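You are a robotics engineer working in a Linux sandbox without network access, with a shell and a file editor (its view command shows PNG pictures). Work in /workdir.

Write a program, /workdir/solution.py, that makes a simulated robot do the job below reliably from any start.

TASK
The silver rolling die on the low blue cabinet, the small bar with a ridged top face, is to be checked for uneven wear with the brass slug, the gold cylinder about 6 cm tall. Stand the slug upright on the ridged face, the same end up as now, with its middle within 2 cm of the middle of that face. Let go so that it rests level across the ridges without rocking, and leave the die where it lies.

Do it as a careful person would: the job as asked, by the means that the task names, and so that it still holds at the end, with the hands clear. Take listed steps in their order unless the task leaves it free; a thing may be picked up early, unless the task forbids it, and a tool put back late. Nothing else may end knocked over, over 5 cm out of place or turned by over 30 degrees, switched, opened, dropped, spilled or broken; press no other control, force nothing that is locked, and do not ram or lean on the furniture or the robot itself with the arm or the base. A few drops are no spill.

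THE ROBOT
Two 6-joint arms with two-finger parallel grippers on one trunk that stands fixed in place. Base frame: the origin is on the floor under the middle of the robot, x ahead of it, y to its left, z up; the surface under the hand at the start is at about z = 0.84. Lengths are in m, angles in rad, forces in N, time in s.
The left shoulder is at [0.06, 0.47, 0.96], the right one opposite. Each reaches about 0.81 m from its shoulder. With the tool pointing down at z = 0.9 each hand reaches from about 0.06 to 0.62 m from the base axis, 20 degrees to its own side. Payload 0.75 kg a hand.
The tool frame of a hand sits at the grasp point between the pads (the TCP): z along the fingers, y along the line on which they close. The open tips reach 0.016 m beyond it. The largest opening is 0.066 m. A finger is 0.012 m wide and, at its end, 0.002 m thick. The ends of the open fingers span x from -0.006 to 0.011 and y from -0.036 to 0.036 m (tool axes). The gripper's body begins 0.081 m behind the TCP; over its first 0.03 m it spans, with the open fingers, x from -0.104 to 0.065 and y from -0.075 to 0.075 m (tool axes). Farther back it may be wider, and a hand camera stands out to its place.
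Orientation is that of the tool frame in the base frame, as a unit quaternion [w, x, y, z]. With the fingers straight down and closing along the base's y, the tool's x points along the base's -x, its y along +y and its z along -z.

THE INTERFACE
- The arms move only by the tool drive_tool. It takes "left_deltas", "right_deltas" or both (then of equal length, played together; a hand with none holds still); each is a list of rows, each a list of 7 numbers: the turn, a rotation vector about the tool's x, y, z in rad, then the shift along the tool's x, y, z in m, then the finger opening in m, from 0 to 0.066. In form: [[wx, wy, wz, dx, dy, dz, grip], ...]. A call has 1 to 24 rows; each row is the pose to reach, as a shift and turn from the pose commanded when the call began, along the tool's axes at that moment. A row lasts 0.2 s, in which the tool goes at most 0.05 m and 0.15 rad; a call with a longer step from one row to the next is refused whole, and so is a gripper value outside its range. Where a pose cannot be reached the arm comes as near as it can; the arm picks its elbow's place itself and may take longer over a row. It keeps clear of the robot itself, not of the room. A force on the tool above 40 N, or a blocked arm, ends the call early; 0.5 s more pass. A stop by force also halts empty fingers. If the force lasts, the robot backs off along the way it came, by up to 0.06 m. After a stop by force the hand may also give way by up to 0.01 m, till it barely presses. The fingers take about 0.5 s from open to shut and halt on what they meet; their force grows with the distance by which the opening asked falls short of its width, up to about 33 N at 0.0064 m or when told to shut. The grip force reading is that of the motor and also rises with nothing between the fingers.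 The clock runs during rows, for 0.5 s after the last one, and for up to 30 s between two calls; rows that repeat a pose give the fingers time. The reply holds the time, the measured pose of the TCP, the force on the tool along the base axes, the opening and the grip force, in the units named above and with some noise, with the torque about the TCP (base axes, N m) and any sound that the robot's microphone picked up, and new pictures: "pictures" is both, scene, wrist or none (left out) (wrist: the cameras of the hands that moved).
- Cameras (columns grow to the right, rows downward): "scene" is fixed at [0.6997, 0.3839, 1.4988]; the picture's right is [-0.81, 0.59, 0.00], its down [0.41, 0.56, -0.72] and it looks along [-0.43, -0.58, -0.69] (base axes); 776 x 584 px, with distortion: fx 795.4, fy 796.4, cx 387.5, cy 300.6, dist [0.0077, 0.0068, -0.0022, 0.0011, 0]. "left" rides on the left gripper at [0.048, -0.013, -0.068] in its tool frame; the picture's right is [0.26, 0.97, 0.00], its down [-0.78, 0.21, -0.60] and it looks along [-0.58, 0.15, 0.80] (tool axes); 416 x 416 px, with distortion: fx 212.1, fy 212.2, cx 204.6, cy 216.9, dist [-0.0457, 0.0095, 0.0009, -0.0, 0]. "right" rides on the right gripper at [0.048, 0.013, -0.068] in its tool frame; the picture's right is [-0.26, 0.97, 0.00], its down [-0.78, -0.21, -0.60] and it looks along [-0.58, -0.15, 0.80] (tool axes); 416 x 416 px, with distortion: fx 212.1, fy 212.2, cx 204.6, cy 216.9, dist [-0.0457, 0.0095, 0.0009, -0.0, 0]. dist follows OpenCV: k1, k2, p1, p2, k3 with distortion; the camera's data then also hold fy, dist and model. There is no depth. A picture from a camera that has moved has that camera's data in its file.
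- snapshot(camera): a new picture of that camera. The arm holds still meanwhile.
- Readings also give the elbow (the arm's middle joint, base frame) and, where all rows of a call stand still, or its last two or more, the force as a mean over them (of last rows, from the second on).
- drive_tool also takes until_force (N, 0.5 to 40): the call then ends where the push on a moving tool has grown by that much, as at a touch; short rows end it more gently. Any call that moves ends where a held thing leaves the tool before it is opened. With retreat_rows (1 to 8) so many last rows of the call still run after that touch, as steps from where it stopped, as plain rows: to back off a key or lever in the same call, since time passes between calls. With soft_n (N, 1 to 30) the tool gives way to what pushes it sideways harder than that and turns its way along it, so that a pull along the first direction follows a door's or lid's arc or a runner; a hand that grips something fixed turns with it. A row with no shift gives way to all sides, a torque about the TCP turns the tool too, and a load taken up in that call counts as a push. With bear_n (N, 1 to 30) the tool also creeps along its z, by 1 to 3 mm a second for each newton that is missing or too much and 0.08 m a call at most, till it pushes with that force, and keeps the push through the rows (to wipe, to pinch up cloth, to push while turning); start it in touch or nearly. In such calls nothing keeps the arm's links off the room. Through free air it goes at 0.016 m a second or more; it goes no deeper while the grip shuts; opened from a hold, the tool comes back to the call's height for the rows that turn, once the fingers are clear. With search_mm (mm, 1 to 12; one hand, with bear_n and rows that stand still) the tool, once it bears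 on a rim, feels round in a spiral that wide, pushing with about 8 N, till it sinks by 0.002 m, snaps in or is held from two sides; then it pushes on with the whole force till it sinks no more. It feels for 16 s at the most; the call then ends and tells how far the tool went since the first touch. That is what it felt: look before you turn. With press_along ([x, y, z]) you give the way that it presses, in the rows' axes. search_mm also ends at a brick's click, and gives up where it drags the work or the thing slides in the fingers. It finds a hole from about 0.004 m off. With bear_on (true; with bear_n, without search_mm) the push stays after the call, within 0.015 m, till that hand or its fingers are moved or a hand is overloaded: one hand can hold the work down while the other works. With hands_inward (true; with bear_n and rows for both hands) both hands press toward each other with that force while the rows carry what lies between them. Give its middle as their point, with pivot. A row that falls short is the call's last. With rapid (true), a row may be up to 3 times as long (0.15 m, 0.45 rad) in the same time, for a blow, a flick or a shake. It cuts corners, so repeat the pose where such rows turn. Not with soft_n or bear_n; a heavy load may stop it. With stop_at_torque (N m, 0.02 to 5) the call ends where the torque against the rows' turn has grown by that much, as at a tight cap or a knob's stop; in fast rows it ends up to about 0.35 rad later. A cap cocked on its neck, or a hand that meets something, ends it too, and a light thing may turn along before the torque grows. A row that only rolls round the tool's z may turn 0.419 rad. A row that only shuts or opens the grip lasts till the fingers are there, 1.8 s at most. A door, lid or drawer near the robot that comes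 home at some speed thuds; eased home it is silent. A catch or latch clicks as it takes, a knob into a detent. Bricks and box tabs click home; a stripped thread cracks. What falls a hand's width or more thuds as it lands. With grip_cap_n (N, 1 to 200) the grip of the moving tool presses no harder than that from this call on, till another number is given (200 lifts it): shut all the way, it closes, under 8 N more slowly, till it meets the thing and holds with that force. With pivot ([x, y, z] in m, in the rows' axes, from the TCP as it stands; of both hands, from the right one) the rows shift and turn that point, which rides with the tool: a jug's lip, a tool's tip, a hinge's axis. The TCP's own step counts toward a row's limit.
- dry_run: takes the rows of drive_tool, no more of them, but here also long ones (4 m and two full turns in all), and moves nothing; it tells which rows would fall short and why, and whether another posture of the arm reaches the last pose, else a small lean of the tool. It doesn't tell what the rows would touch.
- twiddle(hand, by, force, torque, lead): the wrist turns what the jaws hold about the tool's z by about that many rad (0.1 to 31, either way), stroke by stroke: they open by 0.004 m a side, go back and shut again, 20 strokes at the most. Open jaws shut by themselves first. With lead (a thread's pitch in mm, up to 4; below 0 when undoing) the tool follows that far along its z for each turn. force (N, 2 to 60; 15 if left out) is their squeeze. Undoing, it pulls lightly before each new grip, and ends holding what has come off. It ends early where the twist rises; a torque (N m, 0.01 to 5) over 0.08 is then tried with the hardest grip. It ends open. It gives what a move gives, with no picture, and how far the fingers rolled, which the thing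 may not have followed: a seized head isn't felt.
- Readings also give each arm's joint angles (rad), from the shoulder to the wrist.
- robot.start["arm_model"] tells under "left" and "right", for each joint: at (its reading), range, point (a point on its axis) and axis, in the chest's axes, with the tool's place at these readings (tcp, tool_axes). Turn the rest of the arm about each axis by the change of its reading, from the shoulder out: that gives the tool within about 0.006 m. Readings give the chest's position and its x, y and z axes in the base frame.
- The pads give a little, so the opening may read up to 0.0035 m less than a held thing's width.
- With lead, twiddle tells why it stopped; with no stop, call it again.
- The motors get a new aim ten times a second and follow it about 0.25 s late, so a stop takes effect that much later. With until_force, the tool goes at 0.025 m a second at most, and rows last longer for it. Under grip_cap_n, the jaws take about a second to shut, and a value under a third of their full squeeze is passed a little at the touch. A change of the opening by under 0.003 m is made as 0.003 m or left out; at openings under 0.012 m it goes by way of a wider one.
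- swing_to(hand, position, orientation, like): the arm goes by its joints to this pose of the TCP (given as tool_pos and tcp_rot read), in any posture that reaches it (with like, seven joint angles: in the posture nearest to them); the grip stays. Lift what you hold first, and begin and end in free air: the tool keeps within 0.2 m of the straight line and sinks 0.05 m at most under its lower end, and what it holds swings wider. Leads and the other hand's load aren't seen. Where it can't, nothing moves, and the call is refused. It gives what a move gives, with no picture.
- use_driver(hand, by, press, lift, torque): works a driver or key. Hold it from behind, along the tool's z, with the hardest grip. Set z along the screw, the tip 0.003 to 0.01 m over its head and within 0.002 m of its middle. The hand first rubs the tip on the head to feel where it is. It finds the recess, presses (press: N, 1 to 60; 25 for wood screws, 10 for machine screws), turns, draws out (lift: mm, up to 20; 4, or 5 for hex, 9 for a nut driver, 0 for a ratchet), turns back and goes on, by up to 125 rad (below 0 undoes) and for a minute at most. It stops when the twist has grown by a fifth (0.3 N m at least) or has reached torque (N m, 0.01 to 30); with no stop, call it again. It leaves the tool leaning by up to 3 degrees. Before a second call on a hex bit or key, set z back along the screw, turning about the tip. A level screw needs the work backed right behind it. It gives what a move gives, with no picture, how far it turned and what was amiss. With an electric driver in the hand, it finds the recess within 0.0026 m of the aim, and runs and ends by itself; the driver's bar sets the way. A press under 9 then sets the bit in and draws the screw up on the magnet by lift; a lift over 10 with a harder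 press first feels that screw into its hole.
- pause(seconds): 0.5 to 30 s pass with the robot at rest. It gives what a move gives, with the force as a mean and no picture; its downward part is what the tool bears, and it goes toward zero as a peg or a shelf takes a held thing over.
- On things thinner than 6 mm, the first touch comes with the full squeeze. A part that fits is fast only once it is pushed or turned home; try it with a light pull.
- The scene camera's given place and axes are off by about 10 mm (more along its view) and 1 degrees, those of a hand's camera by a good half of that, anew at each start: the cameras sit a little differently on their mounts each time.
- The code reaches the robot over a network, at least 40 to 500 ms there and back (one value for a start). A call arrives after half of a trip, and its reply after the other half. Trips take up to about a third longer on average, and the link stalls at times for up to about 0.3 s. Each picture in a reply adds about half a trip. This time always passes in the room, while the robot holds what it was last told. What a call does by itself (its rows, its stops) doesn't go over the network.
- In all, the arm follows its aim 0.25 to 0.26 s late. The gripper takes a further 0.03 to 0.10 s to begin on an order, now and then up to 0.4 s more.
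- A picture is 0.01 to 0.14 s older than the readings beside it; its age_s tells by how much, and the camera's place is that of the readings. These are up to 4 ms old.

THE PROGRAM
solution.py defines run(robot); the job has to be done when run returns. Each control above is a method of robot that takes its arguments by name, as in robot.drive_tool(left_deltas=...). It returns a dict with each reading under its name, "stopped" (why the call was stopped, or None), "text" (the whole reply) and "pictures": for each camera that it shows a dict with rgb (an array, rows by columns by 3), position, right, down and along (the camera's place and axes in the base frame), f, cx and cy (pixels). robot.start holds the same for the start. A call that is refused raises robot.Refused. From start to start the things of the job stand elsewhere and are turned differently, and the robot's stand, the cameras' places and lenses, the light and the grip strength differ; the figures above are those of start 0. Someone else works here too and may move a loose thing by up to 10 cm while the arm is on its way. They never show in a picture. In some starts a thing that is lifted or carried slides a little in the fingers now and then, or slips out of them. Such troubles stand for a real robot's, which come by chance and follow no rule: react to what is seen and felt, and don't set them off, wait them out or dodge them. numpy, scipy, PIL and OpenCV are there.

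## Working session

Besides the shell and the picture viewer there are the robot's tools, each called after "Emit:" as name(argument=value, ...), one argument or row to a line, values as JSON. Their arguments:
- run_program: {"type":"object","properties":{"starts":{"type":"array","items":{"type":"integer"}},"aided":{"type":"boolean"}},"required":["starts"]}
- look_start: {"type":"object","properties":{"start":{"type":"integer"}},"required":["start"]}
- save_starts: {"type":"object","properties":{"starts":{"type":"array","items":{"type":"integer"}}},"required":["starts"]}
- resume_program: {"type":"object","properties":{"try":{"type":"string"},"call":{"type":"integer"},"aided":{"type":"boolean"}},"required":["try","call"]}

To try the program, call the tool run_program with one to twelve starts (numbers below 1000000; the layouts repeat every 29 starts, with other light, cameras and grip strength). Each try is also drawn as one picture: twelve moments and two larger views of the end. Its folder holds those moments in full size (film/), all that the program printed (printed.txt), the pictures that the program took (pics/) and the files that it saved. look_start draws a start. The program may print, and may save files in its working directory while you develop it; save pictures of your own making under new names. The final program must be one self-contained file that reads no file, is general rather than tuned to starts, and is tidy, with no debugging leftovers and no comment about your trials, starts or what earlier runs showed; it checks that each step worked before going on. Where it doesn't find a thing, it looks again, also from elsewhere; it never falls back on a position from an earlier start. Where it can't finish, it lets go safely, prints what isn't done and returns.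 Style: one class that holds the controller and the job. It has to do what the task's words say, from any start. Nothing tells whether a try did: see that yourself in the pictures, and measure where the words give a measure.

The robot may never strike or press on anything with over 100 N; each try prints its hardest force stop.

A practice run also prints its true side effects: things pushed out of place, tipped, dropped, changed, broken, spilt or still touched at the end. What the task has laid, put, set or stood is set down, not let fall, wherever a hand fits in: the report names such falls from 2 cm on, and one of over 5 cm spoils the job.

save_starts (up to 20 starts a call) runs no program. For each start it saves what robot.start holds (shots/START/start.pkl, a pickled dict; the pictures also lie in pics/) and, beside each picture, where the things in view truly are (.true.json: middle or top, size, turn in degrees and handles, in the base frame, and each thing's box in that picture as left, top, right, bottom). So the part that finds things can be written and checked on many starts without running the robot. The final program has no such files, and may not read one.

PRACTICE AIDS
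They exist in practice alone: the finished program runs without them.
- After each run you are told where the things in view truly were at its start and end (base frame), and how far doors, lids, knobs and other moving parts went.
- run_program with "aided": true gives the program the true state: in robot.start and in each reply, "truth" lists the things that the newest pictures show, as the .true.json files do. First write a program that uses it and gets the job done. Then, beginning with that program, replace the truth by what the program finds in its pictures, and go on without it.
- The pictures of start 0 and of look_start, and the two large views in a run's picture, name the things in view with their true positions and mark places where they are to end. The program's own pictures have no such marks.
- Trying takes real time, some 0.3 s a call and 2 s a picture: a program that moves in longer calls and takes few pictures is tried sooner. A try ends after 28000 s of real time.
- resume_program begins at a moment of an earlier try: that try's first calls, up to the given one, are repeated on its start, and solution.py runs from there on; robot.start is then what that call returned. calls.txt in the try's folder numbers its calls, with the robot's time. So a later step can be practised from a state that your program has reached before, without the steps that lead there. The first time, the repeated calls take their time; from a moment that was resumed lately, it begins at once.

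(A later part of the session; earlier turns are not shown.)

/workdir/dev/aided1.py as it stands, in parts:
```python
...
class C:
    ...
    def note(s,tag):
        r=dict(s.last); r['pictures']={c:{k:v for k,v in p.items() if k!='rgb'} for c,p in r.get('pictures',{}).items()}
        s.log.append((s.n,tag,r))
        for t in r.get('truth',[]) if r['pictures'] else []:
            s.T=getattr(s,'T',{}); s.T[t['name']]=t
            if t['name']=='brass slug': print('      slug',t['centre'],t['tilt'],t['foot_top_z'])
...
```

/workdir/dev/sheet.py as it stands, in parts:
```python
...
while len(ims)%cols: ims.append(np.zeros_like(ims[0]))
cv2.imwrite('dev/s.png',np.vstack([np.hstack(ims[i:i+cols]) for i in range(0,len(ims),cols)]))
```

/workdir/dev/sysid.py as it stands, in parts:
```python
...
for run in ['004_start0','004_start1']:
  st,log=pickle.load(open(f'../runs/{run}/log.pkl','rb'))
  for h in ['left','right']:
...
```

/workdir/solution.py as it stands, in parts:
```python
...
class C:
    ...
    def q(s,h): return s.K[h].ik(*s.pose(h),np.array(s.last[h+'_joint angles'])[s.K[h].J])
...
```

```bash
cd /workdir; for s in 5 34; do echo == $s; sed -E 's/stopped in (row [0-9]+).*measured one/STOP \1/; s/ deg \[[^]]*\]//; s/ w [0-9.]+//' runs/007_start$s/out.txt | grep -vE '^(left|right|chest|time)' | cut -c1-150; done
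```

```text
== 5
1 high     err [ 0.1 -0.7 -7.4] F [-16.3, -8.1, 0.2] None mid [  2. -11.   0.  -7.] q [1.52 0.01 0.24]
2 near     err [-0.3  1.4 -1.9] F [-21.0, -11.3, 0.9] None mid [  2. -15.   0.  -3.] q [1.26 0.01 0.22]
3 at       err [-0.7 -0.5 -1.1] F [-24.6, -13.4, 2.2] None mid [  2. -13.  -7.   1.] q [ 1.01 -0.02  0.27]
4 shut     [0.6948, -0.132, 0.884] 24.2 None
      slug [0.696, -0.133, 0.87] 0 [0.84, 0.9]
  e [-9. -4. -5.] q [0.906 0.999 0.283] z 0.8841 Fr -13.1 Fz -2.0 tau [2.4 3.7] None
  e [-24.  -5.  -6.] q [0.905 0.999 0.284] z 0.8842 Fr 5.7 Fz -3.9 tau [2.4 0.5] None
  e [-38.  -5.  -9.] q [0.905 0.999 0.287] z 0.8842 Fr -8.4 Fz -8.5 tau [6.7 5.6] None
  e [-53.  -4.  -9.] q [0.905 0.998 0.287] z 0.8846 Fr 3.8 Fz -11.0 tau [7.6 4.1] None
  e [-68.  -1. -12.] q [0.904 0.996 0.29 ] z 0.8856 Fr 16.5 Fz -13.5 tau [8.5 2.5] None
  e [-82.  -2. -13.] q [0.903 0.996 0.291] z 0.8859 Fr 16.3 Fz -17.8 tau [11.6  4.5] None
  e [-97.  -1.  -9.] q [0.904 0.995 0.287] z 0.8867 Fr 10.5 Fz 1.0 tau [-1.5 -2.7] STOP row 2
  e [12. -2. -1.] q [0.906 0.997 0.289] z 0.8838 Fr -6.0 Fz 3.5 tau [-2.1 -0.3] None
  e [26. -3.  4.] q [0.907 0.998 0.283] z 0.8836 Fr -12.7 Fz 6.8 tau [-3.9 -0.3] None
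  e [38.  3.  3.] q [0.911 0.992 0.285] z 0.8834 Fr -27.8 Fz 9.5 tau [-4.7  1.7] None
  e [48.  9. 10.] q [0.916 0.987 0.278] z 0.8832 Fr -26.7 Fz 13.4 tau [-7.6 -0.3] None
  e [62.  8. 12.] q [0.916 0.987 0.276] z 0.8831 Fr -18.8 Fz 16.9 tau [-10.8  -3.6] None
17 tilt50   err [ -1.8  -0.5 -10.7] F [0.2, -0.5, -14.8] None mid [  2. -24. -14.   2.] q [ 0.87 -0.03  0.51]
18 tilt50+  err [-1.3  1.1 -4.9] F [5.5, 3.5, -15.3] None mid [  1. -32.  -9.   2.] q [0.86 0.01 0.52]
19 tilt50+  err [-0.7  0.9 -5.8] F [-5.7, -1.9, -2.5] STOP row 1 mid [  1. -43.  -2.  -6.] q [0.86 0.01 0.52]
stops so far: 2, the hardest at 40 N
STOP row 1
  e [-13.  -5.   3.] q [0.908 0.86  0.513] z 0.9088 Fr 7.8 Fz -3.8 tau [2.3 0.2] None
  e [-29.  -3.  -1.] q [0.908 0.858 0.518] z 0.9086 Fr 6.7 Fz -7.4 tau [5. 2.] None
  e [-42.  -8.   3.] q [0.906 0.863 0.514] z 0.9081 Fr 1.3 Fz -0.7 tau [0.4 0.1] STOP row 2
23 tilt45   err [-0.1 -0.8 20.1] F [-32.2, -16.7, -5.8] None mid [  1.  -2. -28.  11.] q [ 0.73 -0.    0.68]
24 tilt45+  err [ 0.5  0.2 -0.7] F [-34.3, -17.5, -4.3] None mid [  1. -13.  -6.  -7.] q [ 0.69 -0.    0.71]
  e [ -5. -11.  -2.] q [0.967 0.682 0.712] z 0.916 Fr 3.4 Fz -0.9 tau [ 0.5 -0.2] None
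  e [-19. -12.  -4.] q [0.965 0.683 0.714] z 0.9165 Fr -20.8 Fz -9.4 tau [7.7 7.6] None
  e [-36.  -5.  -6.] q [0.968 0.676 0.716] z 0.9173 Fr 13.4 Fz -6.4 tau [4.  0.6] None
  e [-48.  -8.  -4.] q [0.965 0.679 0.714] z 0.9184 Fr 2.4 Fz -11.8 tau [8.4 4.8] None
  e [-61.   3. -15.] q [0.962 0.668 0.725] z 0.9235 Fr 2.0 Fz -13.5 tau [9.7 5.6] None
  e [-75.   3.  -4.] q [0.961 0.668 0.714] z 0.9256 Fr 9.6 Fz 0.5 tau [-0.7 -1.7] STOP row 2
== 34
1 high     err [ 0.2 -1.  -7.6] F [-16.3, -8.3, 0.1] None mid [  1. -11.  -0.  -5.] q [ 1.53 -0.    0.24]
2 near     err [-2.7 -0.8 -2.9] F [-18.5, -10.9, 2.0] None mid [  1.  -7. -12.  -5.] q [ 1.27 -0.    0.23]
3 at       err [ 0.   1.2 -2.1] F [-24.4, -11.8, 3.0] None mid [  1. -13.  -7.  -6.] q [1.   0.01 0.28]
4 shut     [0.6963, -0.1299, 0.8838] 33.1 None
      slug [0.695, -0.132, 0.87] 0 [0.84, 0.9]
  e [-12.   1. -12.] q [0.916 0.981 0.288] z 0.8839 Fr -25.5 Fz -1.0 tau [2.7 5.8] None
  e [-27.   2. -11.] q [0.916 0.981 0.287] z 0.8845 Fr 20.3 Fz -2.4 tau [ 0.2 -3.2] None
  e [-41.  -2.  -7.] q [0.915 0.984 0.283] z 0.8841 Fr 31.4 Fz -7.2 tau [ 2.8 -3.4] None
  e [-54.  -3. -11.] q [0.914 0.986 0.287] z 0.884 Fr 5.6 Fz -12.2 tau [8.4 4.3] None
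  e [-68.  -3. -13.] q [0.913 0.985 0.289] z 0.8845 Fr 7.2 Fz -14.5 tau [9.9 5. ] None
  e [-83.  -0. -12.] q [0.913 0.983 0.288] z 0.8857 Fr 34.2 Fz -17.6 tau [10.2  0.7] None
  e [-98.   0. -20.] q [0.913 0.982 0.296] z 0.8847 Fr -9.8 Fz -2.0 tau [2.2 3. ] STOP row 2
  e [14. -1.  3.] q [0.913 0.984 0.294] z 0.8841 Fr 1.0 Fz 4.3 tau [-3.2 -2.1] None
  e [29. -1.  3.] q [0.914 0.984 0.293] z 0.8839 Fr -20.0 Fz 7.0 tau [-3.5  1.1] None
  e [41. -1. 13.] q [0.917 0.983 0.283] z 0.8835 Fr -23.2 Fz 9.5 tau [-5.1  0.7] None
  e [54.  1. 15.] q [0.919 0.982 0.281] z 0.8833 Fr -25.6 Fz 13.2 tau [-7.6 -0.5] None
  e [67.  2. 21.] q [0.921 0.98  0.275] z 0.8832 Fr -27.5 Fz 18.5 tau [-11.3  -2.5] None
17 tilt50   err [ -0.2   0.1 -11.1] F [3.1, -0.1, -14.0] None mid [  1. -28. -12.   7.] q [0.87 0.   0.5 ]
18 tilt50+  err [-0.4 -0.5 -8. ] F [10.0, 3.8, -16.4] None mid [  1. -40.  -8.   1.] q [ 0.86 -0.01  0.51]
19 tilt50+  err [-1.3 -1.4 -9.5] F [-23.1, -12.9, -3.7] STOP row 2 mid [  1. -53.  -4. -14.] q [ 0.86 -0.01  0.52]
stops so far: 2, the hardest at 40 N
STOP row 2
  e [-15.  -1.   4.] q [0.911 0.86  0.52 ] z 0.9058 Fr 11.7 Fz -3.0 tau [ 1.5 -0.9] None
  e [-30.   1.   1.] q [0.911 0.858 0.522] z 0.906 Fr 2.8 Fz -7.3 tau [5.1 2.7] None
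  e [-44.   2.   2.] q [0.91  0.857 0.522] z 0.9072 Fr -7.3 Fz -11.8 tau [8.9 6.6] None
  e [-59.   5.  -3.] q [0.91  0.854 0.526] z 0.9077 Fr 20.7 Fz -12.5 tau [7.9 1.6] None
  e [-73.   3.  -3.] q [0.909 0.856 0.527] z 0.9078 Fr -15.8 Fz -4.0 tau [3.7 4.8] STOP row 2
25 tilt45   err [ 1.8  0.3 29.7] F [-32.1, -16.7, -5.2] None mid [  1.  -3. -27.  15.] q [ 0.73 -0.01  0.66]
26 tilt45+  err [-0.1  1.  -4.9] F [15.6, 9.6, 0.8] STOP row 4 mid [  1. -20.  -5.  -3.] q [0.69 0.01 0.71]
stops so far: 4, the hardest at 40 N
STOP row 4
27 tilt45+  err [ -0.4  -0.1 -11.7] F [13.5, 7.2, 0.0] STOP row 1 mid [  1. -39.  -0.  -5.] q [0.7  0.   0.69]
stops so far: 5, the hardest at 40 N
STOP row 1
  e [-14.  -3. -11.] q [0.974 0.706 0.706] z 0.9014 Fr 2.5 Fz -4.2 tau [2.9 1.4] None
  e [-25.  -7.  -6.] q [0.971 0.71  0.7  ] z 0.9028 Fr 6.2 Fz -6.6 tau [4.4 1.8] None
  e [-42.  -1. -10.] q [0.972 0.704 0.705] z 0.9034 Fr 16.5 Fz -9.7 tau [6.  1.3] None
  e [-55.   5.  -9.] q [0.97  0.698 0.704] z 0.9081 Fr 0.5 Fz -2.1 tau [1.5 0.8] STOP row 2
```

```bash
cd /workdir; cat > dev/multi.py <<'E'
import sys,pickle,cv2,numpy as np,glob,os
# usage: multi.py tags run1 run2 ...
tags=sys.argv[1].split(','); rows=[]
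for run in sys.argv[2:]:
    log=pickle.load(open(f'runs/{run}/log.pkl','rb')); ims=[]
    for tg in tags:
        im=np.zeros((416,416,3),np.uint8)
        for n,tag,r in log:
            for c in r['pictures']:
                if tag==tg and c!='scene':
                    im=cv2.imread(f'runs/{run}/pics/{n:03d}_{c}.png')[::-1,::-1].copy()
        cv2.putText(im,run+' '+tg,(5,20),0,0.6,(0,0,255),2); ims.append(im)
    rows.append(np.hstack(ims))
cv2.imwrite('dev/s.png',np.vstack(rows))
E
python3 dev/multi.py high,before,over,open 005_start2 005_start3 005_start14
```

```text
[ WARN:0@0.035] global loadsave.cpp:275 findDecoder imread_('runs/005_start2/pics/015_right.png'): can't open/read file: check file path/integrity
Traceback (most recent call last):
  File "/workdir/dev/multi.py", line 11, in <module>
    im=cv2.imread(f'runs/{run}/pics/{n:03d}_{c}.png')[::-1,::-1].copy()
       ~~~~~~~~~~~~~~~~~~~~~~~~~~~~~~~~~~~~~~~~~~~~~~^^^^^^^^^^^
TypeError: 'NoneType' object is not subscriptable
```

View /workdir/dev/s.png

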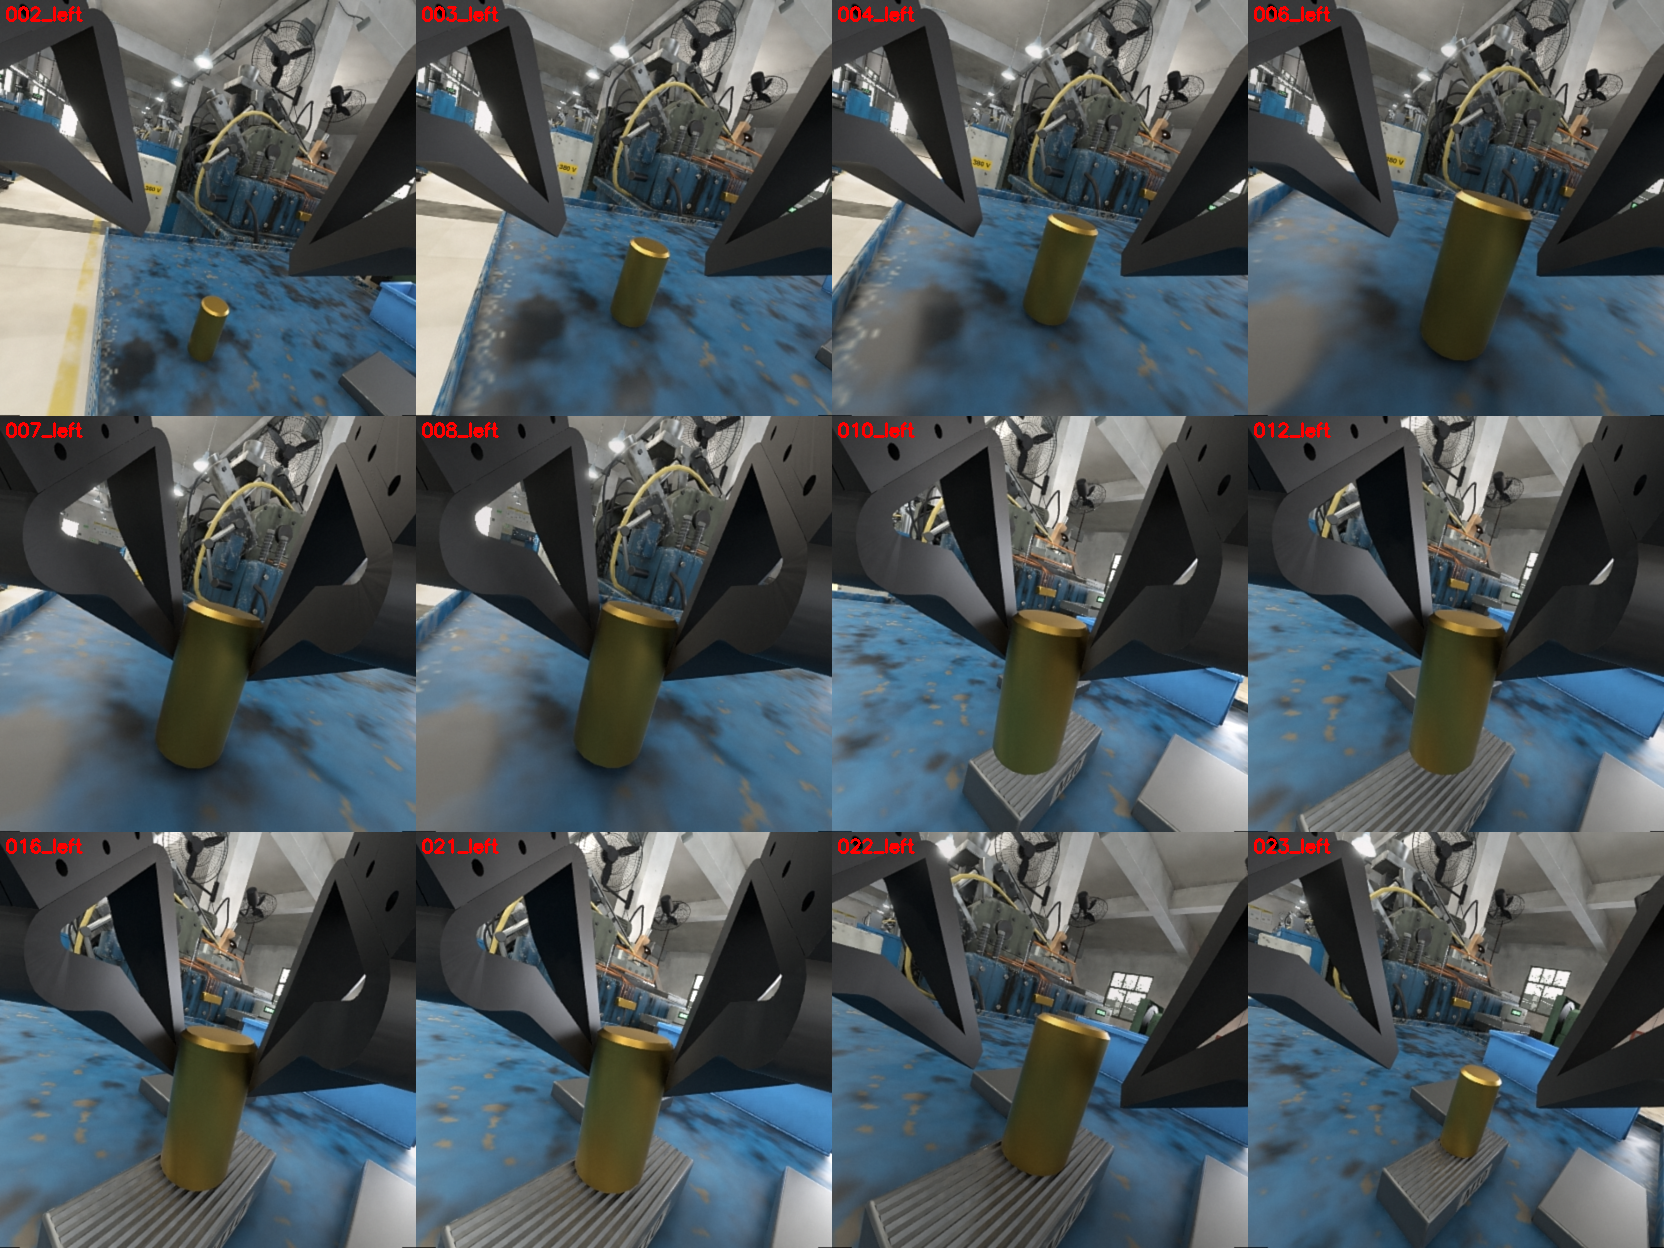

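```bash
cd /workdir; cat > dev/logwrap.py <<'E'


# ---- development wrapper ----
import pickle as _pk, sys as _sys
class _Rec:
    def __init__(s, robot):
        s._r = robot; s.Refused = robot.Refused; s.start = robot.start; s.log = []; s.truth = {}; s.tag = 'start'
        s._add('start', {}, robot.start)
    def _add(s, name, kw, r):
        d = dict(r); d['pictures'] = {c: dict(p, rgb=cv2.imencode('.png', np.ascontiguousarray(p['rgb']))[1]) for c, p in (r.get('pictures') or {}).items()}
        f = _sys._getframe(2); st = []
        while f is not None:
            st.append(f.f_code.co_name); f = f.f_back
        s.log.append(dict(name=name, kw=kw, reply=d, tag=s.tag, stack=st))
        if d['pictures']:
            for t in r.get('truth', []): s.truth[t['name']] = t
            t = [t for t in r.get('truth', []) if t['name'] in ('brass slug', 'rolling die')]
            if t: print('      #%d truth' % (len(s.log) - 1), *[(x['name'][-4:], x['centre'], x.get('tilt'), x.get('foot_top_z', [0])[0]) for x in t])
        if r.get('stopped'): print('      #%d STOP' % (len(s.log) - 1), r['stopped'][:150])
    def __getattr__(s, name):
        def call(**kw):
            r = getattr(s._r, name)(**kw); s._add(name, kw, r); return r
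        return call
_run = run
def run(robot):
    rec = _Rec(robot); old = _sys.stdout; _sys.stdout = open('out.txt', 'w', buffering=1)
    try: _run(rec)
    finally:
        _sys.stdout = old; _pk.dump(rec.log, open('log.pkl', 'wb'))
        print(open('out.txt').read().strip().split('\n')[-1][:200])
E
cat > dev/aided2.py <<'E'
import cv2
import numpy as np
from scipy.spatial.transform import Rotation
UP=np.array([0,0,1.]); OPEN=0.066
def turn(axis,a): return Rotation.from_euler(axis,a).as_matrix()
class Job:
    def __init__(self, robot):
        self.robot=robot; self.reply=robot.start
        chest=np.array(robot.start['chest position']); axes=np.array(robot.start['chest axes']).T
        self.shoulder={}; self.links={}; self.command={}; self.sag={}
        self.grip={'left':OPEN,'right':OPEN}; self.loaded=False
        for h,m in robot.start['arm_model'].items():
            pts=np.array([m['point'][1],m['point'][3],m['point'][5],m['tcp']])@axes.T+chest
            self.shoulder[h]=pts[0]; self.links[h]=np.linalg.norm(np.diff(pts,axis=0),axis=1)
            self.command[h]=self.tool(h); self.sag[h]=np.zeros(5)
    def tool(self,h):
        w,x,y,z=self.reply[h+'_tcp_rot']
        return np.array(self.reply[h+'_tool_pos']),Rotation.from_quat([x,y,z,w]).as_matrix()
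    def outward(self,h,p):
        d=np.r_[(p[:3]-self.shoulder[h])[:2],0]; return d/np.linalg.norm(d)
    def radius(self,h,p): return np.hypot(*(p[:2]-self.shoulder[h][:2]))
    def pose_of(self,h,p,R):
        u=self.outward(h,p); M=turn('z',-np.arctan2(u[1],u[0]))@R
        tilt=np.arctan2(M[0,2],-M[2,2]); M=turn('y',tilt-np.pi)@M
        return np.r_[p,tilt,np.arctan2(M[1,0],M[0,0])]
    def pose(self,h): return self.pose_of(h,*self.tool(h))
    def joints(self,h,pose):
        a,b,c=self.links[h]; d=pose[:3]-self.shoulder[h]; tilt=pose[3]
        r=np.hypot(d[0],d[1])-c*np.sin(tilt); z=d[2]+c*np.cos(tilt)
        bend=np.arccos(np.clip((r*r+z*z-a*a-b*b)/(2*a*b),-1,0.99))
        lift=np.arctan2(z,r)+np.arctan2(b*np.sin(bend),a+b*np.cos(bend))
        return np.array([np.arctan2(d[1],d[0]),lift,bend,lift-bend-tilt+np.pi/2,pose[4]])
    def frame(self,h,q):
        el=np.array([q[1],q[1]-q[2],q[1]-q[2]-q[3]]); L=self.links[h]
        Y=turn('z',q[0])
        return self.shoulder[h]+Y@np.array([L@np.cos(el),0,L@np.sin(el)]),Y@turn('y',np.pi/2-el[2])@turn('z',q[4])
    def play(self,h,pose):
        return np.array([3.5,4+26*self.radius(h,pose)+5*self.loaded,8.5,5.5,4])*1e-3
    def drive(self,h,frames,pictures='none'):
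        p0,R0=self.command[h]; rows=[np.zeros(6)]
        for p,R in frames:
            row=np.r_[Rotation.from_matrix(R0.T@R).as_rotvec(),R0.T@(p-p0)]; last=rows[-1]
            n=int(1+max(np.linalg.norm((row-last)[:3])/0.13,np.linalg.norm((row-last)[3:])/0.045))
            rows+=[last+(row-last)*k/n for k in range(1,n+1)]
        rows=rows[1:25]
        self.reply=self.robot.drive_tool(**{h+'_deltas':[[*map(float,r),self.grip[h]] for r in rows]},pictures=pictures)
        if self.reply['stopped']: self.command[h]=self.tool(h); return False
        self.command[h]=(p0+R0@rows[-1][3:],R0@Rotation.from_rotvec(rows[-1][:3]).as_matrix()); return True
    def lead(self,h): return self.joints(h,self.pose_of(h,*self.command[h]))-self.joints(h,self.pose(h))
    def glide(self,h,goal,step,pictures='none'):
        start=self.pose(h); q=q0=self.joints(h,start); lead=self.lead(h); d=goal-start
        n=int(np.clip(np.ceil(max(np.linalg.norm(d[:3])/step,np.linalg.norm(d[3:])/0.09)),1,20))
        frames=[]
        for k in range(1,n+1):
            pose=start+d*k/n; q1=self.joints(h,pose); dq=q1-q; q=q1; play=self.play(h,pose)
            lead=lead+np.clip(np.abs(dq)/0.002,0,1)*(self.sag[h]+np.sign(dq)*play-lead)
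            frames.append(self.frame(h,q+lead))
        ok=self.drive(h,frames+frames[-1:]*(pictures!='none'),pictures)
        if ok:
            lead=self.lead(h); slid=(np.sign(dq)*(self.joints(h,self.pose(h))-q0)>0.004)&(np.abs(dq)>0.002)
            sag=np.where(slid,lead-np.sign(dq)*play,np.clip(self.sag[h],lead-play,lead+play))
            self.sag[h]=np.clip(sag,[-.01,-.005,-.02,-.02,-.01],[.01,.034,.02,.02,.01])
        e=self.pose(h)-goal
        print(f'{self.robot.tag:8s}','err',np.round(e[:3]*1e3,1),np.round(np.degrees(e[3:]),1),'F %.0f'%np.linalg.norm(self.reply[h+'_contact_force']),'w',self.reply[h+'_width'],'sag',np.round(self.sag[h]*1e3),'q',np.round(q[2:4],2),'q4',self.reply[h+'_joint angles'][4],'r %.3f'%self.radius(h,goal))
        return ok
    def move(self,h,goal,step,tol=0.003):
        for _ in range(3):
            self.glide(h,goal,step)
            if np.linalg.norm(self.pose(h)[:3]-goal[:3])<tol: break
    def hold(self,h,rows=1,pictures='none'): self.drive(h,[self.command[h]]*rows,pictures)
    def swing(self,h,pose):
        p,R=self.frame(h,self.joints(h,pose)); x,y,z,w=Rotation.from_matrix(R).as_quat()
        self.reply=self.robot.swing_to(hand=h,position=p.tolist(),orientation=[float(v) for v in (w,x,y,z)],like=self.reply[h+'_joint angles'])
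        self.command[h]=(p,R); print('swing',np.round((self.pose(h)-pose)*1e3,1),self.reply['time_s'],self.reply[h+'_joint angles'])
    def run(self):
        rb=self.robot; T=rb.truth
        a=np.array(T['brass slug']['centre']); b=np.array(T['rolling die']['centre'])
        h=min(('left','right'),key=lambda h:max(self.radius(h,a),self.radius(h,b))); o='left' if h=='right' else 'right'
        if abs(self.pose(o)[1])<0.4:
            rb.tag='park'; self.swing(o,np.array([0.31,self.shoulder[o][1],1.1,0,0]))
        far=max(self.radius(h,a),self.radius(h,b))
        for td in range(32,59):
            tilt=np.radians(td)
            if self.joints(h,np.r_[self.shoulder[h][:2]+[far,0],0.92,tilt,0])[2]>0.85: break
        print(h,'tilt',td)
        def P(p): return np.r_[p,tilt,0]
        def slug():
            a=np.array(T['brass slug']['centre']); return np.r_[a[:2],0.883],self.outward(h,a)
        g,u=slug(); rb.tag='high'; self.swing(h,P(g-0.11*u+0.11*UP)); self.hold(h,1,'both')
        g,u=slug(); rb.tag='near'; self.glide(h,P(g-0.04*u+0.04*UP),0.02,'wrist')
        g,u=slug(); rb.tag='at'; self.move(h,P(g),0.008); self.hold(h,1,'wrist')
        rb.tag='shut'; self.grip[h]=0.; self.hold(h,3,'wrist')
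        self.loaded=True; self.sag[h][1]+=0.018*self.radius(h,g)
        if self.radius(h,g)>0.665:
            rb.tag='draw'; v=np.array([1.,0,0])
            g=self.pose(h)[:3]-v*(self.radius(h,g)-0.66)/(u@v)
            self.glide(h,P(g),0.005,'wrist')
        rb.tag='lift'; self.move(h,P(g+0.043*UP),0.012,0.005); self.hold(h,1,'both')
        def die():
            b=np.array(T['rolling die']['centre']); return np.r_[b[:2],0.905],self.outward(h,b)
        t,u=die(); rb.tag='before'; self.move(h,P(t+0.021*UP-0.05*u),0.016,0.006); self.hold(h,1,'both')
        t,u=die(); rb.tag='over'; self.glide(h,P(t+0.015*UP-0.005*u),0.01,'wrist')
        s=T['brass slug']; t=self.pose(h)[:3]+np.r_[(t-s['centre'])[:2],0.862-s['foot_top_z'][0]]
        rb.tag='low'; self.glide(h,P(t+0.005*UP),0.004,'wrist')
        sag=self.sag[h].copy()
        rb.tag='touch'; self.glide(h,P(t-0.008*UP),0.003,'wrist')
        self.loaded=False; sag[1]-=0.018*self.radius(h,t); self.sag[h]=sag
        rb.tag='relax'; self.drive(h,[self.frame(h,self.joints(h,self.pose(h))+sag)]); z=self.pose(h)
        rb.tag='open'; self.grip[h]=OPEN; self.hold(h,3,'wrist'); print('open moved',np.round((self.pose(h)-z)*1e3,1))
        p=self.pose(h)[:3]
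        rb.tag='back'; self.glide(h,P(p-0.05*u+0.05*UP),0.01,'wrist')
        rb.tag='away'; self.glide(h,P(p-0.13*u+0.13*UP),0.025,'both')
        s=T['brass slug']; print('end',np.round((np.array(s['centre'])-T['rolling die']['centre'])*1e3),s['tilt'])
def run(robot): Job(robot).run()
E
cat dev/aided2.py dev/logwrap.py > solution.py
```

```text
(no output)
```

Emit:
run_program(
  starts=[1,4,5,34],
  aided=true,
)

```text
start 1: the program ran to its end; ended at 35 s after 19 calls; force stops 0; side effects: none; picture: runs/008_start1/film.png
truly, at the start (base frame, m): brass slug middle [0.608, -0.041, 0.87], turned 145.0 degrees; rolling die middle [0.354, -0.061, 0.851], turned -68.0 degrees; steel plate middle [0.326, -0.225, 0.847], turned -86.0 degrees; steel plate middle [0.487, -0.223, 0.847], turned -84.0 degrees; M10 screw blank middle [0.385, -0.427, 0.868], turned -90.0 degrees; M10 screw blank middle [0.46, -0.427, 0.868], turned -90.0 degrees; parts bin middle [0.46, -0.455, 0.877], turned -90.0 degrees; M10 screw blank middle [0.385, -0.483, 0.868], turned -90.0 degrees; M10 screw blank middle [0.46, -0.483, 0.868], turned -90.0 degrees; roller cabinet dies drawer middle [0.468, -0.303, 0.69], slid to 0.0 (shut 0.0, open 0.36)
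truly, at the end (base frame, m): brass slug middle [0.355, -0.057, 0.892], turned 159.0 degrees; rolling die middle [0.354, -0.061, 0.851], turned -68.0 degrees; steel plate middle [0.326, -0.225, 0.847], turned -86.0 degrees; steel plate middle [0.487, -0.223, 0.847], turned -84.0 degrees; roller cabinet dies drawer middle [0.468, -0.303, 0.69], slid to 0.0 (shut 0.0, open 0.36)
truly, parts that move: roller cabinet dies drawer slides from 0 (shut) to 360 (open) mm: 0 at the start, 0 to 0 on the way, 0 at the end
      #0 truth ('slug', [0.608, -0.041, 0.87], 0, 0.84) (' die', [0.354, -0.061, 0.851], 0, 0.84)
end [ 1.  4. 41.] 0

start 4: the program ran to its end; ended at 40 s after 19 calls; force stops 0; side effects: none; picture: runs/008_start4/film.png
truly, at the start (base frame, m): brass slug middle [0.644, 0.06, 0.87], turned -7.0 degrees; rolling die middle [0.537, -0.034, 0.851], turned 60.0 degrees; steel plate middle [0.505, -0.225, 0.847], turned -86.0 degrees; M10 screw blank middle [0.335, -0.427, 0.868], turned -90.0 degrees; parts bin middle [0.41, -0.455, 0.877], turned -90.0 degrees; M10 screw blank middle [0.335, -0.483, 0.868], turned -90.0 degrees
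truly, at the end (base frame, m): brass slug middle [0.538, -0.039, 0.892], turned -14.0 degrees; rolling die middle [0.537, -0.034, 0.851], turned 60.0 degrees; M10 screw blank middle [0.335, -0.483, 0.868], turned -90.0 degrees; M10 screw blank middle [0.335, -0.427, 0.868], turned -90.0 degrees; parts bin middle [0.41, -0.455, 0.877], turned -90.0 degrees; M10 screw blank middle [0.41, -0.483, 0.868], turned -90.0 degrees; M10 screw blank middle [0.41, -0.427, 0.868], turned -90.0 degrees; M10 screw blank middle [0.485, -0.483, 0.868], turned -90.0 degrees; M10 screw blank middle [0.485, -0.427, 0.868], turned -90.0 degrees; steel plate middle [0.505, -0.225, 0.847], turned -86.0 degrees; steel plate middle [0.666, -0.223, 0.847], turned -84.0 degrees
truly, parts that move: roller cabinet dies drawer slides from 0 (shut) to 360 (open) mm: 0 at the start, 0 to 0 on the way, 0 at the end
      #0 truth ('slug', [0.644, 0.06, 0.87], 0, 0.84) (' die', [0.537, -0.034, 0.851], 0, 0.84)
end [ 1. -5. 41.] 0

start 5: the program ran to its end; ended at 34 s after 20 calls; force stops 0; side effects: none; picture: runs/008_start5/film.png
truly, at the start (base frame, m): brass slug middle [0.695, -0.132, 0.87], turned -125.0 degrees; rolling die middle [0.474, -0.034, 0.851], turned -175.0 degrees; steel plate middle [0.508, -0.225, 0.847], turned -86.0 degrees; M10 screw blank middle [0.385, -0.427, 0.868], turned -90.0 degrees; M10 screw blank middle [0.46, -0.427, 0.868], turned -90.0 degrees; parts bin middle [0.46, -0.455, 0.877], turned -90.0 degrees; M10 screw blank middle [0.385, -0.483, 0.868], turned -90.0 degrees; M10 screw blank middle [0.46, -0.483, 0.868], turned -90.0 degrees; steel plate middle [0.669, -0.223, 0.847], turned -84.0 degrees; roller cabinet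 dies drawer middle [0.468, -0.303, 0.69], slid to 0.0 (shut 0.0, open 0.36)
truly, at the end (base frame, m): brass slug middle [0.476, -0.031, 0.892], turned -106.0 degrees; rolling die middle [0.474, -0.034, 0.851], turned -175.0 degrees; steel plate middle [0.508, -0.225, 0.847], turned -86.0 degrees; M10 screw blank middle [0.385, -0.427, 0.868], turned -90.0 degrees; steel plate middle [0.669, -0.223, 0.847], turned -84.0 degrees; M10 screw blank middle [0.46, -0.427, 0.868], turned -90.0 degrees; parts bin middle [0.46, -0.455, 0.877], turned -90.0 degrees
truly, parts that move: roller cabinet dies drawer slides from 0 (shut) to 360 (open) mm: 0 at the start, 0 to 0 on the way, 0 at the end
      #0 truth ('slug', [0.695, -0.132, 0.87], 0, 0.84) (' die', [0.474, -0.034, 0.851], 0, 0.84)
end [ 2.  3. 41.] 0

start 34: the program ran to its end; ended at 37 s after 21 calls; force stops 0; side effects: none; picture: runs/008_start34/film.png
truly, at the start (base frame, m): brass slug middle [0.695, -0.132, 0.87], turned -125.0 degrees; rolling die middle [0.474, -0.034, 0.851], turned -175.0 degrees; steel plate middle [0.508, -0.225, 0.847], turned -86.0 degrees; M10 screw blank middle [0.385, -0.427, 0.868], turned -90.0 degrees; M10 screw blank middle [0.46, -0.427, 0.868], turned -90.0 degrees; parts bin middle [0.46, -0.455, 0.877], turned -90.0 degrees; M10 screw blank middle [0.385, -0.483, 0.868], turned -90.0 degrees; M10 screw blank middle [0.46, -0.483, 0.868], turned -90.0 degrees; steel plate middle [0.669, -0.223, 0.847], turned -84.0 degrees; M10 screw blank middle [0.535, -0.483, 0.868], turned -90.0 degrees; roller cabinet dies drawer middle [0.468, -0.303, 0.69], slid to 0.0 (shut 0.0, open 0.36)
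truly, at the end (base frame, m): brass slug middle [0.475, -0.033, 0.892], turned -106.0 degrees; rolling die middle [0.474, -0.034, 0.851], turned -175.0 degrees; steel plate middle [0.508, -0.225, 0.847], turned -86.0 degrees; steel plate middle [0.669, -0.223, 0.847], turned -84.0 degrees; parts bin middle [0.46, -0.455, 0.877], turned -90.0 degrees; roller cabinet dies drawer middle [0.468, -0.303, 0.69], slid to 0.0 (shut 0.0, open 0.36); M10 screw blank middle [0.385, -0.483, 0.868], turned -90.0 degrees; M10 screw blank middle [0.46, -0.483, 0.868], turned -90.0 degrees; M10 screw blank middle [0.535, -0.483, 0.868], turned -90.0 degrees
truly, parts that move: roller cabinet dies drawer slides from 0 (shut) to 360 (open) mm: 0 at the start, 0 to 0 on the way, 0 at the end; roller cabinet keys drawer slides from 0 (shut) to 360 (open) mm: 0 at the start, 0 to 0 on the way, 0 at the end
      #0 truth ('slug', [0.695, -0.132, 0.87], 0, 0.84) (' die', [0.474, -0.034, 0.851], 0, 0.84)
end [ 1.  1. 41.] 0
```

```bash
cd /workdir; for s in 1 5; do echo == $s; sed -E "s/\(' die'[^)]*\)//" runs/008_start$s/out.txt | cut -c1-150; done; grep -E 'STOP|draw|lift' runs/008_start{4,34}/out.txt | cut -c1-170
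```

```text
== 1
swing [  4.2  -1.6  -5.1 -20.   -4.2] 2.0 [0.005, -0.328, 0.0, 1.794, 0.002, 1.695, 0.003]
right tilt 50
swing [ -1.3   0.5  -3.6 -14.7   4.4] 4.4 [0.667, 0.328, 0.0, 1.6, -0.003, 0.356, 0.007]
      #3 truth ('slug', [0.608, -0.041, 0.87], 0, 0.84) 
      #4 truth ('slug', [0.608, -0.041, 0.87], 0, 0.84) 
near     err [ -2.2  -0.7 -22.4] [-2.  -0.2] F 19 w 0.066 sag [-1. 33. -3.  0.  0.] q [1.13 0.31] q4 -0.007 r 0.656
at       err [-0.7 -0.3 -0.7] [-0.5  0.3] F 25 w 0.066 sag [ -1.  33.  -0. -10.   0.] q [0.9  0.34] q4 -0.003 r 0.696
      #6 truth ('slug', [0.608, -0.041, 0.87], 0, 0.84) 
      #7 truth ('slug', [0.605, -0.037, 0.87], 0, 0.84) 
      #8 truth ('slug', [0.559, -0.038, 0.871], 0, 0.841) 
draw     err [-0.2 -1.1  0.5] [-0.1  0.3] F 28 w 0.0288 sag [  0.  34.  -4. -12.   0.] q [1.14 0.22] q4 0.023 r 0.661
lift     err [-1.2  0.1 -3.7] [-0.5 -0.1] F 13 w 0.0288 sag [  0.  34.  -6. -14.   0.] q [1.1  0.33] q4 0.014 r 0.661
      #10 truth ('slug', [0.558, -0.037, 0.91], 0, 0.88) 
before   err [0.8 0.2 4.4] [ 0.9 -0.1] F 18 w 0.0288 sag [ 1. 25. -8. -5.  0.] q [ 2.05 -0.04] q4 -0.009 r 0.454
      #12 truth ('slug', [0.321, -0.097, 0.918], 1, 0.887) 
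      #13 truth ('slug', [0.347, -0.061, 0.903], 0, 0.873) 
over     err [-2.9  1.7 -3.9] [-0.5 -0.1] F 16 w 0.0288 sag [ 1. 33. -8. -6.  0.] q [ 1.88 -0.01] q4 0.019 r 0.499
      #14 truth ('slug', [0.352, -0.058, 0.899], 0, 0.869) 
low      err [0.  0.8 1.2] [-0.   0.2] F 12 w 0.0288 sag [  0.  32.  -8. -11.   0.] q [ 1.88 -0.03] q4 -0.037 r 0.502
      #15 truth ('slug', [0.354, -0.058, 0.892], 0, 0.862) 
touch    err [3.3 0.8 7.6] [1.2 0.1] F 10 w 0.0288 sag [ 0. 22. -4. -4. -2.] q [ 1.89 -0.07] q4 -0.009 r 0.502
      #17 truth ('slug', [0.355, -0.057, 0.892], 0, 0.862) 
open moved [-0.2  0.2  0.  -0.4 -1.3]
      #18 truth ('slug', [0.355, -0.057, 0.892], 0, 0.862) 
back     err [2.  0.1 4. ] [ 1.  -0.2] F 16 w 0.0658 sag [ 0. 17. -9.  2.  0.] q [2.   0.07] q4 0.054 r 0.456
      #19 truth ('slug', [0.355, -0.057, 0.892], 0, 0.862) 
away     err [-3.3  0.5 -0.4] [-0.3  0.2] F 10 w 0.0658 sag [ -1.  14. -10.  -7.   0.] q [2.1  0.37] q4 -0.01 r 0.376
end [ 1.  4. 41.] 0
== 5
swing [  4.9  -0.6  -5.8 -20.   -2.3] 1.8 [0.0, -0.326, 0.0, 1.794, 0.002, 1.693, 0.0]
right tilt 58
swing [ -1.    0.7  -3.7 -14.3   0.6] 4.2 [0.489, 0.377, 0.0, 1.604, 0.03, 0.164, -0.03]
      #3 truth ('slug', [0.695, -0.132, 0.87], 0, 0.84) 
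      #4 truth ('slug', [0.695, -0.132, 0.87], 0, 0.84) 
near     err [ -3.   -4.3 -24. ] [-2.3 -0. ] F 21 w 0.0659 sag [  0.  26. -15.   2.   0.] q [1.11 0.13] q4 -0.019 r 0.679
at       err [-1.3  1.8 -0.5] [-0.3 -0.3] F 27 w 0.0659 sag [  0.  27. -12.  -6.   0.] q [0.86 0.18] q4 0.003 r 0.719
      #6 truth ('slug', [0.695, -0.132, 0.87], 0, 0.84) 
      #7 truth ('slug', [0.695, -0.131, 0.87], 0, 0.84) 
      #8 truth ('slug', [0.627, -0.129, 0.871], 0, 0.84) 
draw     err [-0.   1.5  1. ] [0.2 0.1] F 28 w 0.029 sag [ -2.  34. -10.  -4.  -0.] q [ 1.24 -0.01] q4 0.04 r 0.661
lift     err [-0.7 -0.4 -5.3] [-0.4 -0.3] F 14 w 0.029 sag [ -2.  34. -14.  -2.  -0.] q [1.22 0.09] q4 0.024 r 0.661
lift     err [-0.4 -0.9 -4.2] [-0.6  0.1] F 14 w 0.029 sag [ -2.  34. -14.  -2.  -2.] q [1.22 0.09] q4 0.017 r 0.661
      #11 truth ('slug', [0.627, -0.131, 0.909], 0, 0.879) 
before   err [1.8 0.6 2.6] [ 0.1 -0.4] F 22 w 0.029 sag [-0. 33. -6. -8. -2.] q [ 1.75 -0.14] q4 -0.009 r 0.551
      #13 truth ('slug', [0.442, -0.072, 0.916], 0, 0.886) 
      #14 truth ('slug', [0.47, -0.042, 0.904], 0, 0.874) 
over     err [-1.3 -1.6 -3.1] [-0.3  0. ] F 19 w 0.029 sag [ -0.  33. -15.  -3.  -2.] q [ 1.55 -0.08] q4 0.028 r 0.596
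      #15 truth ('slug', [0.474, -0.032, 0.896], 0, 0.866) 
low      err [-0.2  1.6 -1. ] [-0.1  0.1] F 18 w 0.029 sag [-0. 34. -9. -5. -2.] q [ 1.53 -0.09] q4 0.002 r 0.603
      #16 truth ('slug', [0.475, -0.031, 0.892], 0, 0.862) 
touch    err [0.8 2.4 8.3] [ 1.1 -0.1] F 9 w 0.029 sag [-0. 24. -5. -0. -2.] q [ 1.54 -0.12] q4 -0.028 r 0.603
      #18 truth ('slug', [0.476, -0.031, 0.892], 0, 0.862) 
open moved [-0.2  0.3  0.2  0.5 -2. ]
      #19 truth ('slug', [0.476, -0.031, 0.892], 0, 0.862) 
back     err [ 0.8 -0.4  0.5] [ 0.2 -0. ] F 18 w 0.0659 sag [ -0.  23. -10.  -2.  -2.] q [ 1.7  -0.05] q4 -0.042 r 0.555
      #20 truth ('slug', [0.476, -0.031, 0.892], 0, 0.862) 
away     err [-2.9 -0.6  4.2] [0.3 0.1] F 16 w 0.0659 sag [ -0.   9. -13.  -8.  -2.] q [1.89 0.14] q4 -0.059 r 0.475
end [ 2.  3. 41.] 0
runs/008_start4/out.txt:draw     err [-0.  -0.2  0.4] [-0.2 -0.1] F 28 w 0.0294 sag [  0.  34.  -7. -10.   0.] q [1.23 0.02] q4 0.023 r 0.662
runs/008_start4/out.txt:lift     err [-1.8 -0.1 -4.4] [-0.7 -0.2] F 14 w 0.0294 sag [  0.  34. -10. -16.   0.] q [1.2  0.12] q4 -0.009 r 0.662
runs/008_start34/out.txt:draw     err [-0.6  0.7  3.1] [-0.3 -0.3] F 28 w 0.0266 sag [ -1.  34.  -5. -13.   0.] q [ 1.23 -0.  ] q4 -0.08 r 0.662
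runs/008_start34/out.txt:lift     err [-1.4 -1.2 -5.7] [-0.5  0.2] F 14 w 0.0266 sag [ -1.  34. -14.  -8.   0.] q [1.21 0.09] q4 -0.002 r 0.662
runs/008_start34/out.txt:lift     err [ 1.2 -0.6 -1.5] [-0.1 -0.1] F 14 w 0.0266 sag [ -1.  34.  -9. -10.   2.] q [1.21 0.09] q4 -0.03 r 0.662
```

```bash
cd /workdir/dev; cat > data.py <<'E'
import pickle,json,cv2,numpy as np,glob
def shots(s):
    d=pickle.load(open(f'/workdir/shots/{s}/start.pkl','rb'))
    th=json.load(open(f'/workdir/shots/{s}/pics/000_scene.true.json'))['things']
    return d,th
def log(run):
    L=pickle.load(open(f'/workdir/runs/{run}/log.pkl','rb'))
    for e in L:
        for p in e['reply']['pictures'].values(): p['rgb']=cv2.imdecode(p['rgb'],1)
    return L
E
python3 - <<'E'
from data import *
rows=[]
for run in ['008_start1','008_start4','008_start34']:
    L=log(run); ims=[]
    for tg in ['at','before','over']:
        p=[p for e in L if e['tag']==tg for c,p in e['reply']['pictures'].items() if c!='scene'][0]
        ims.append(cv2.resize(p['rgb'][::-1,::-1,::-1][150:],None,fx=1.25,fy=1.25,interpolation=cv2.INTER_CUBIC))
    rows.append(np.hstack(ims))
cv2.imwrite('s.png',np.vstack(rows))
E
```

```text
(no output)
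```

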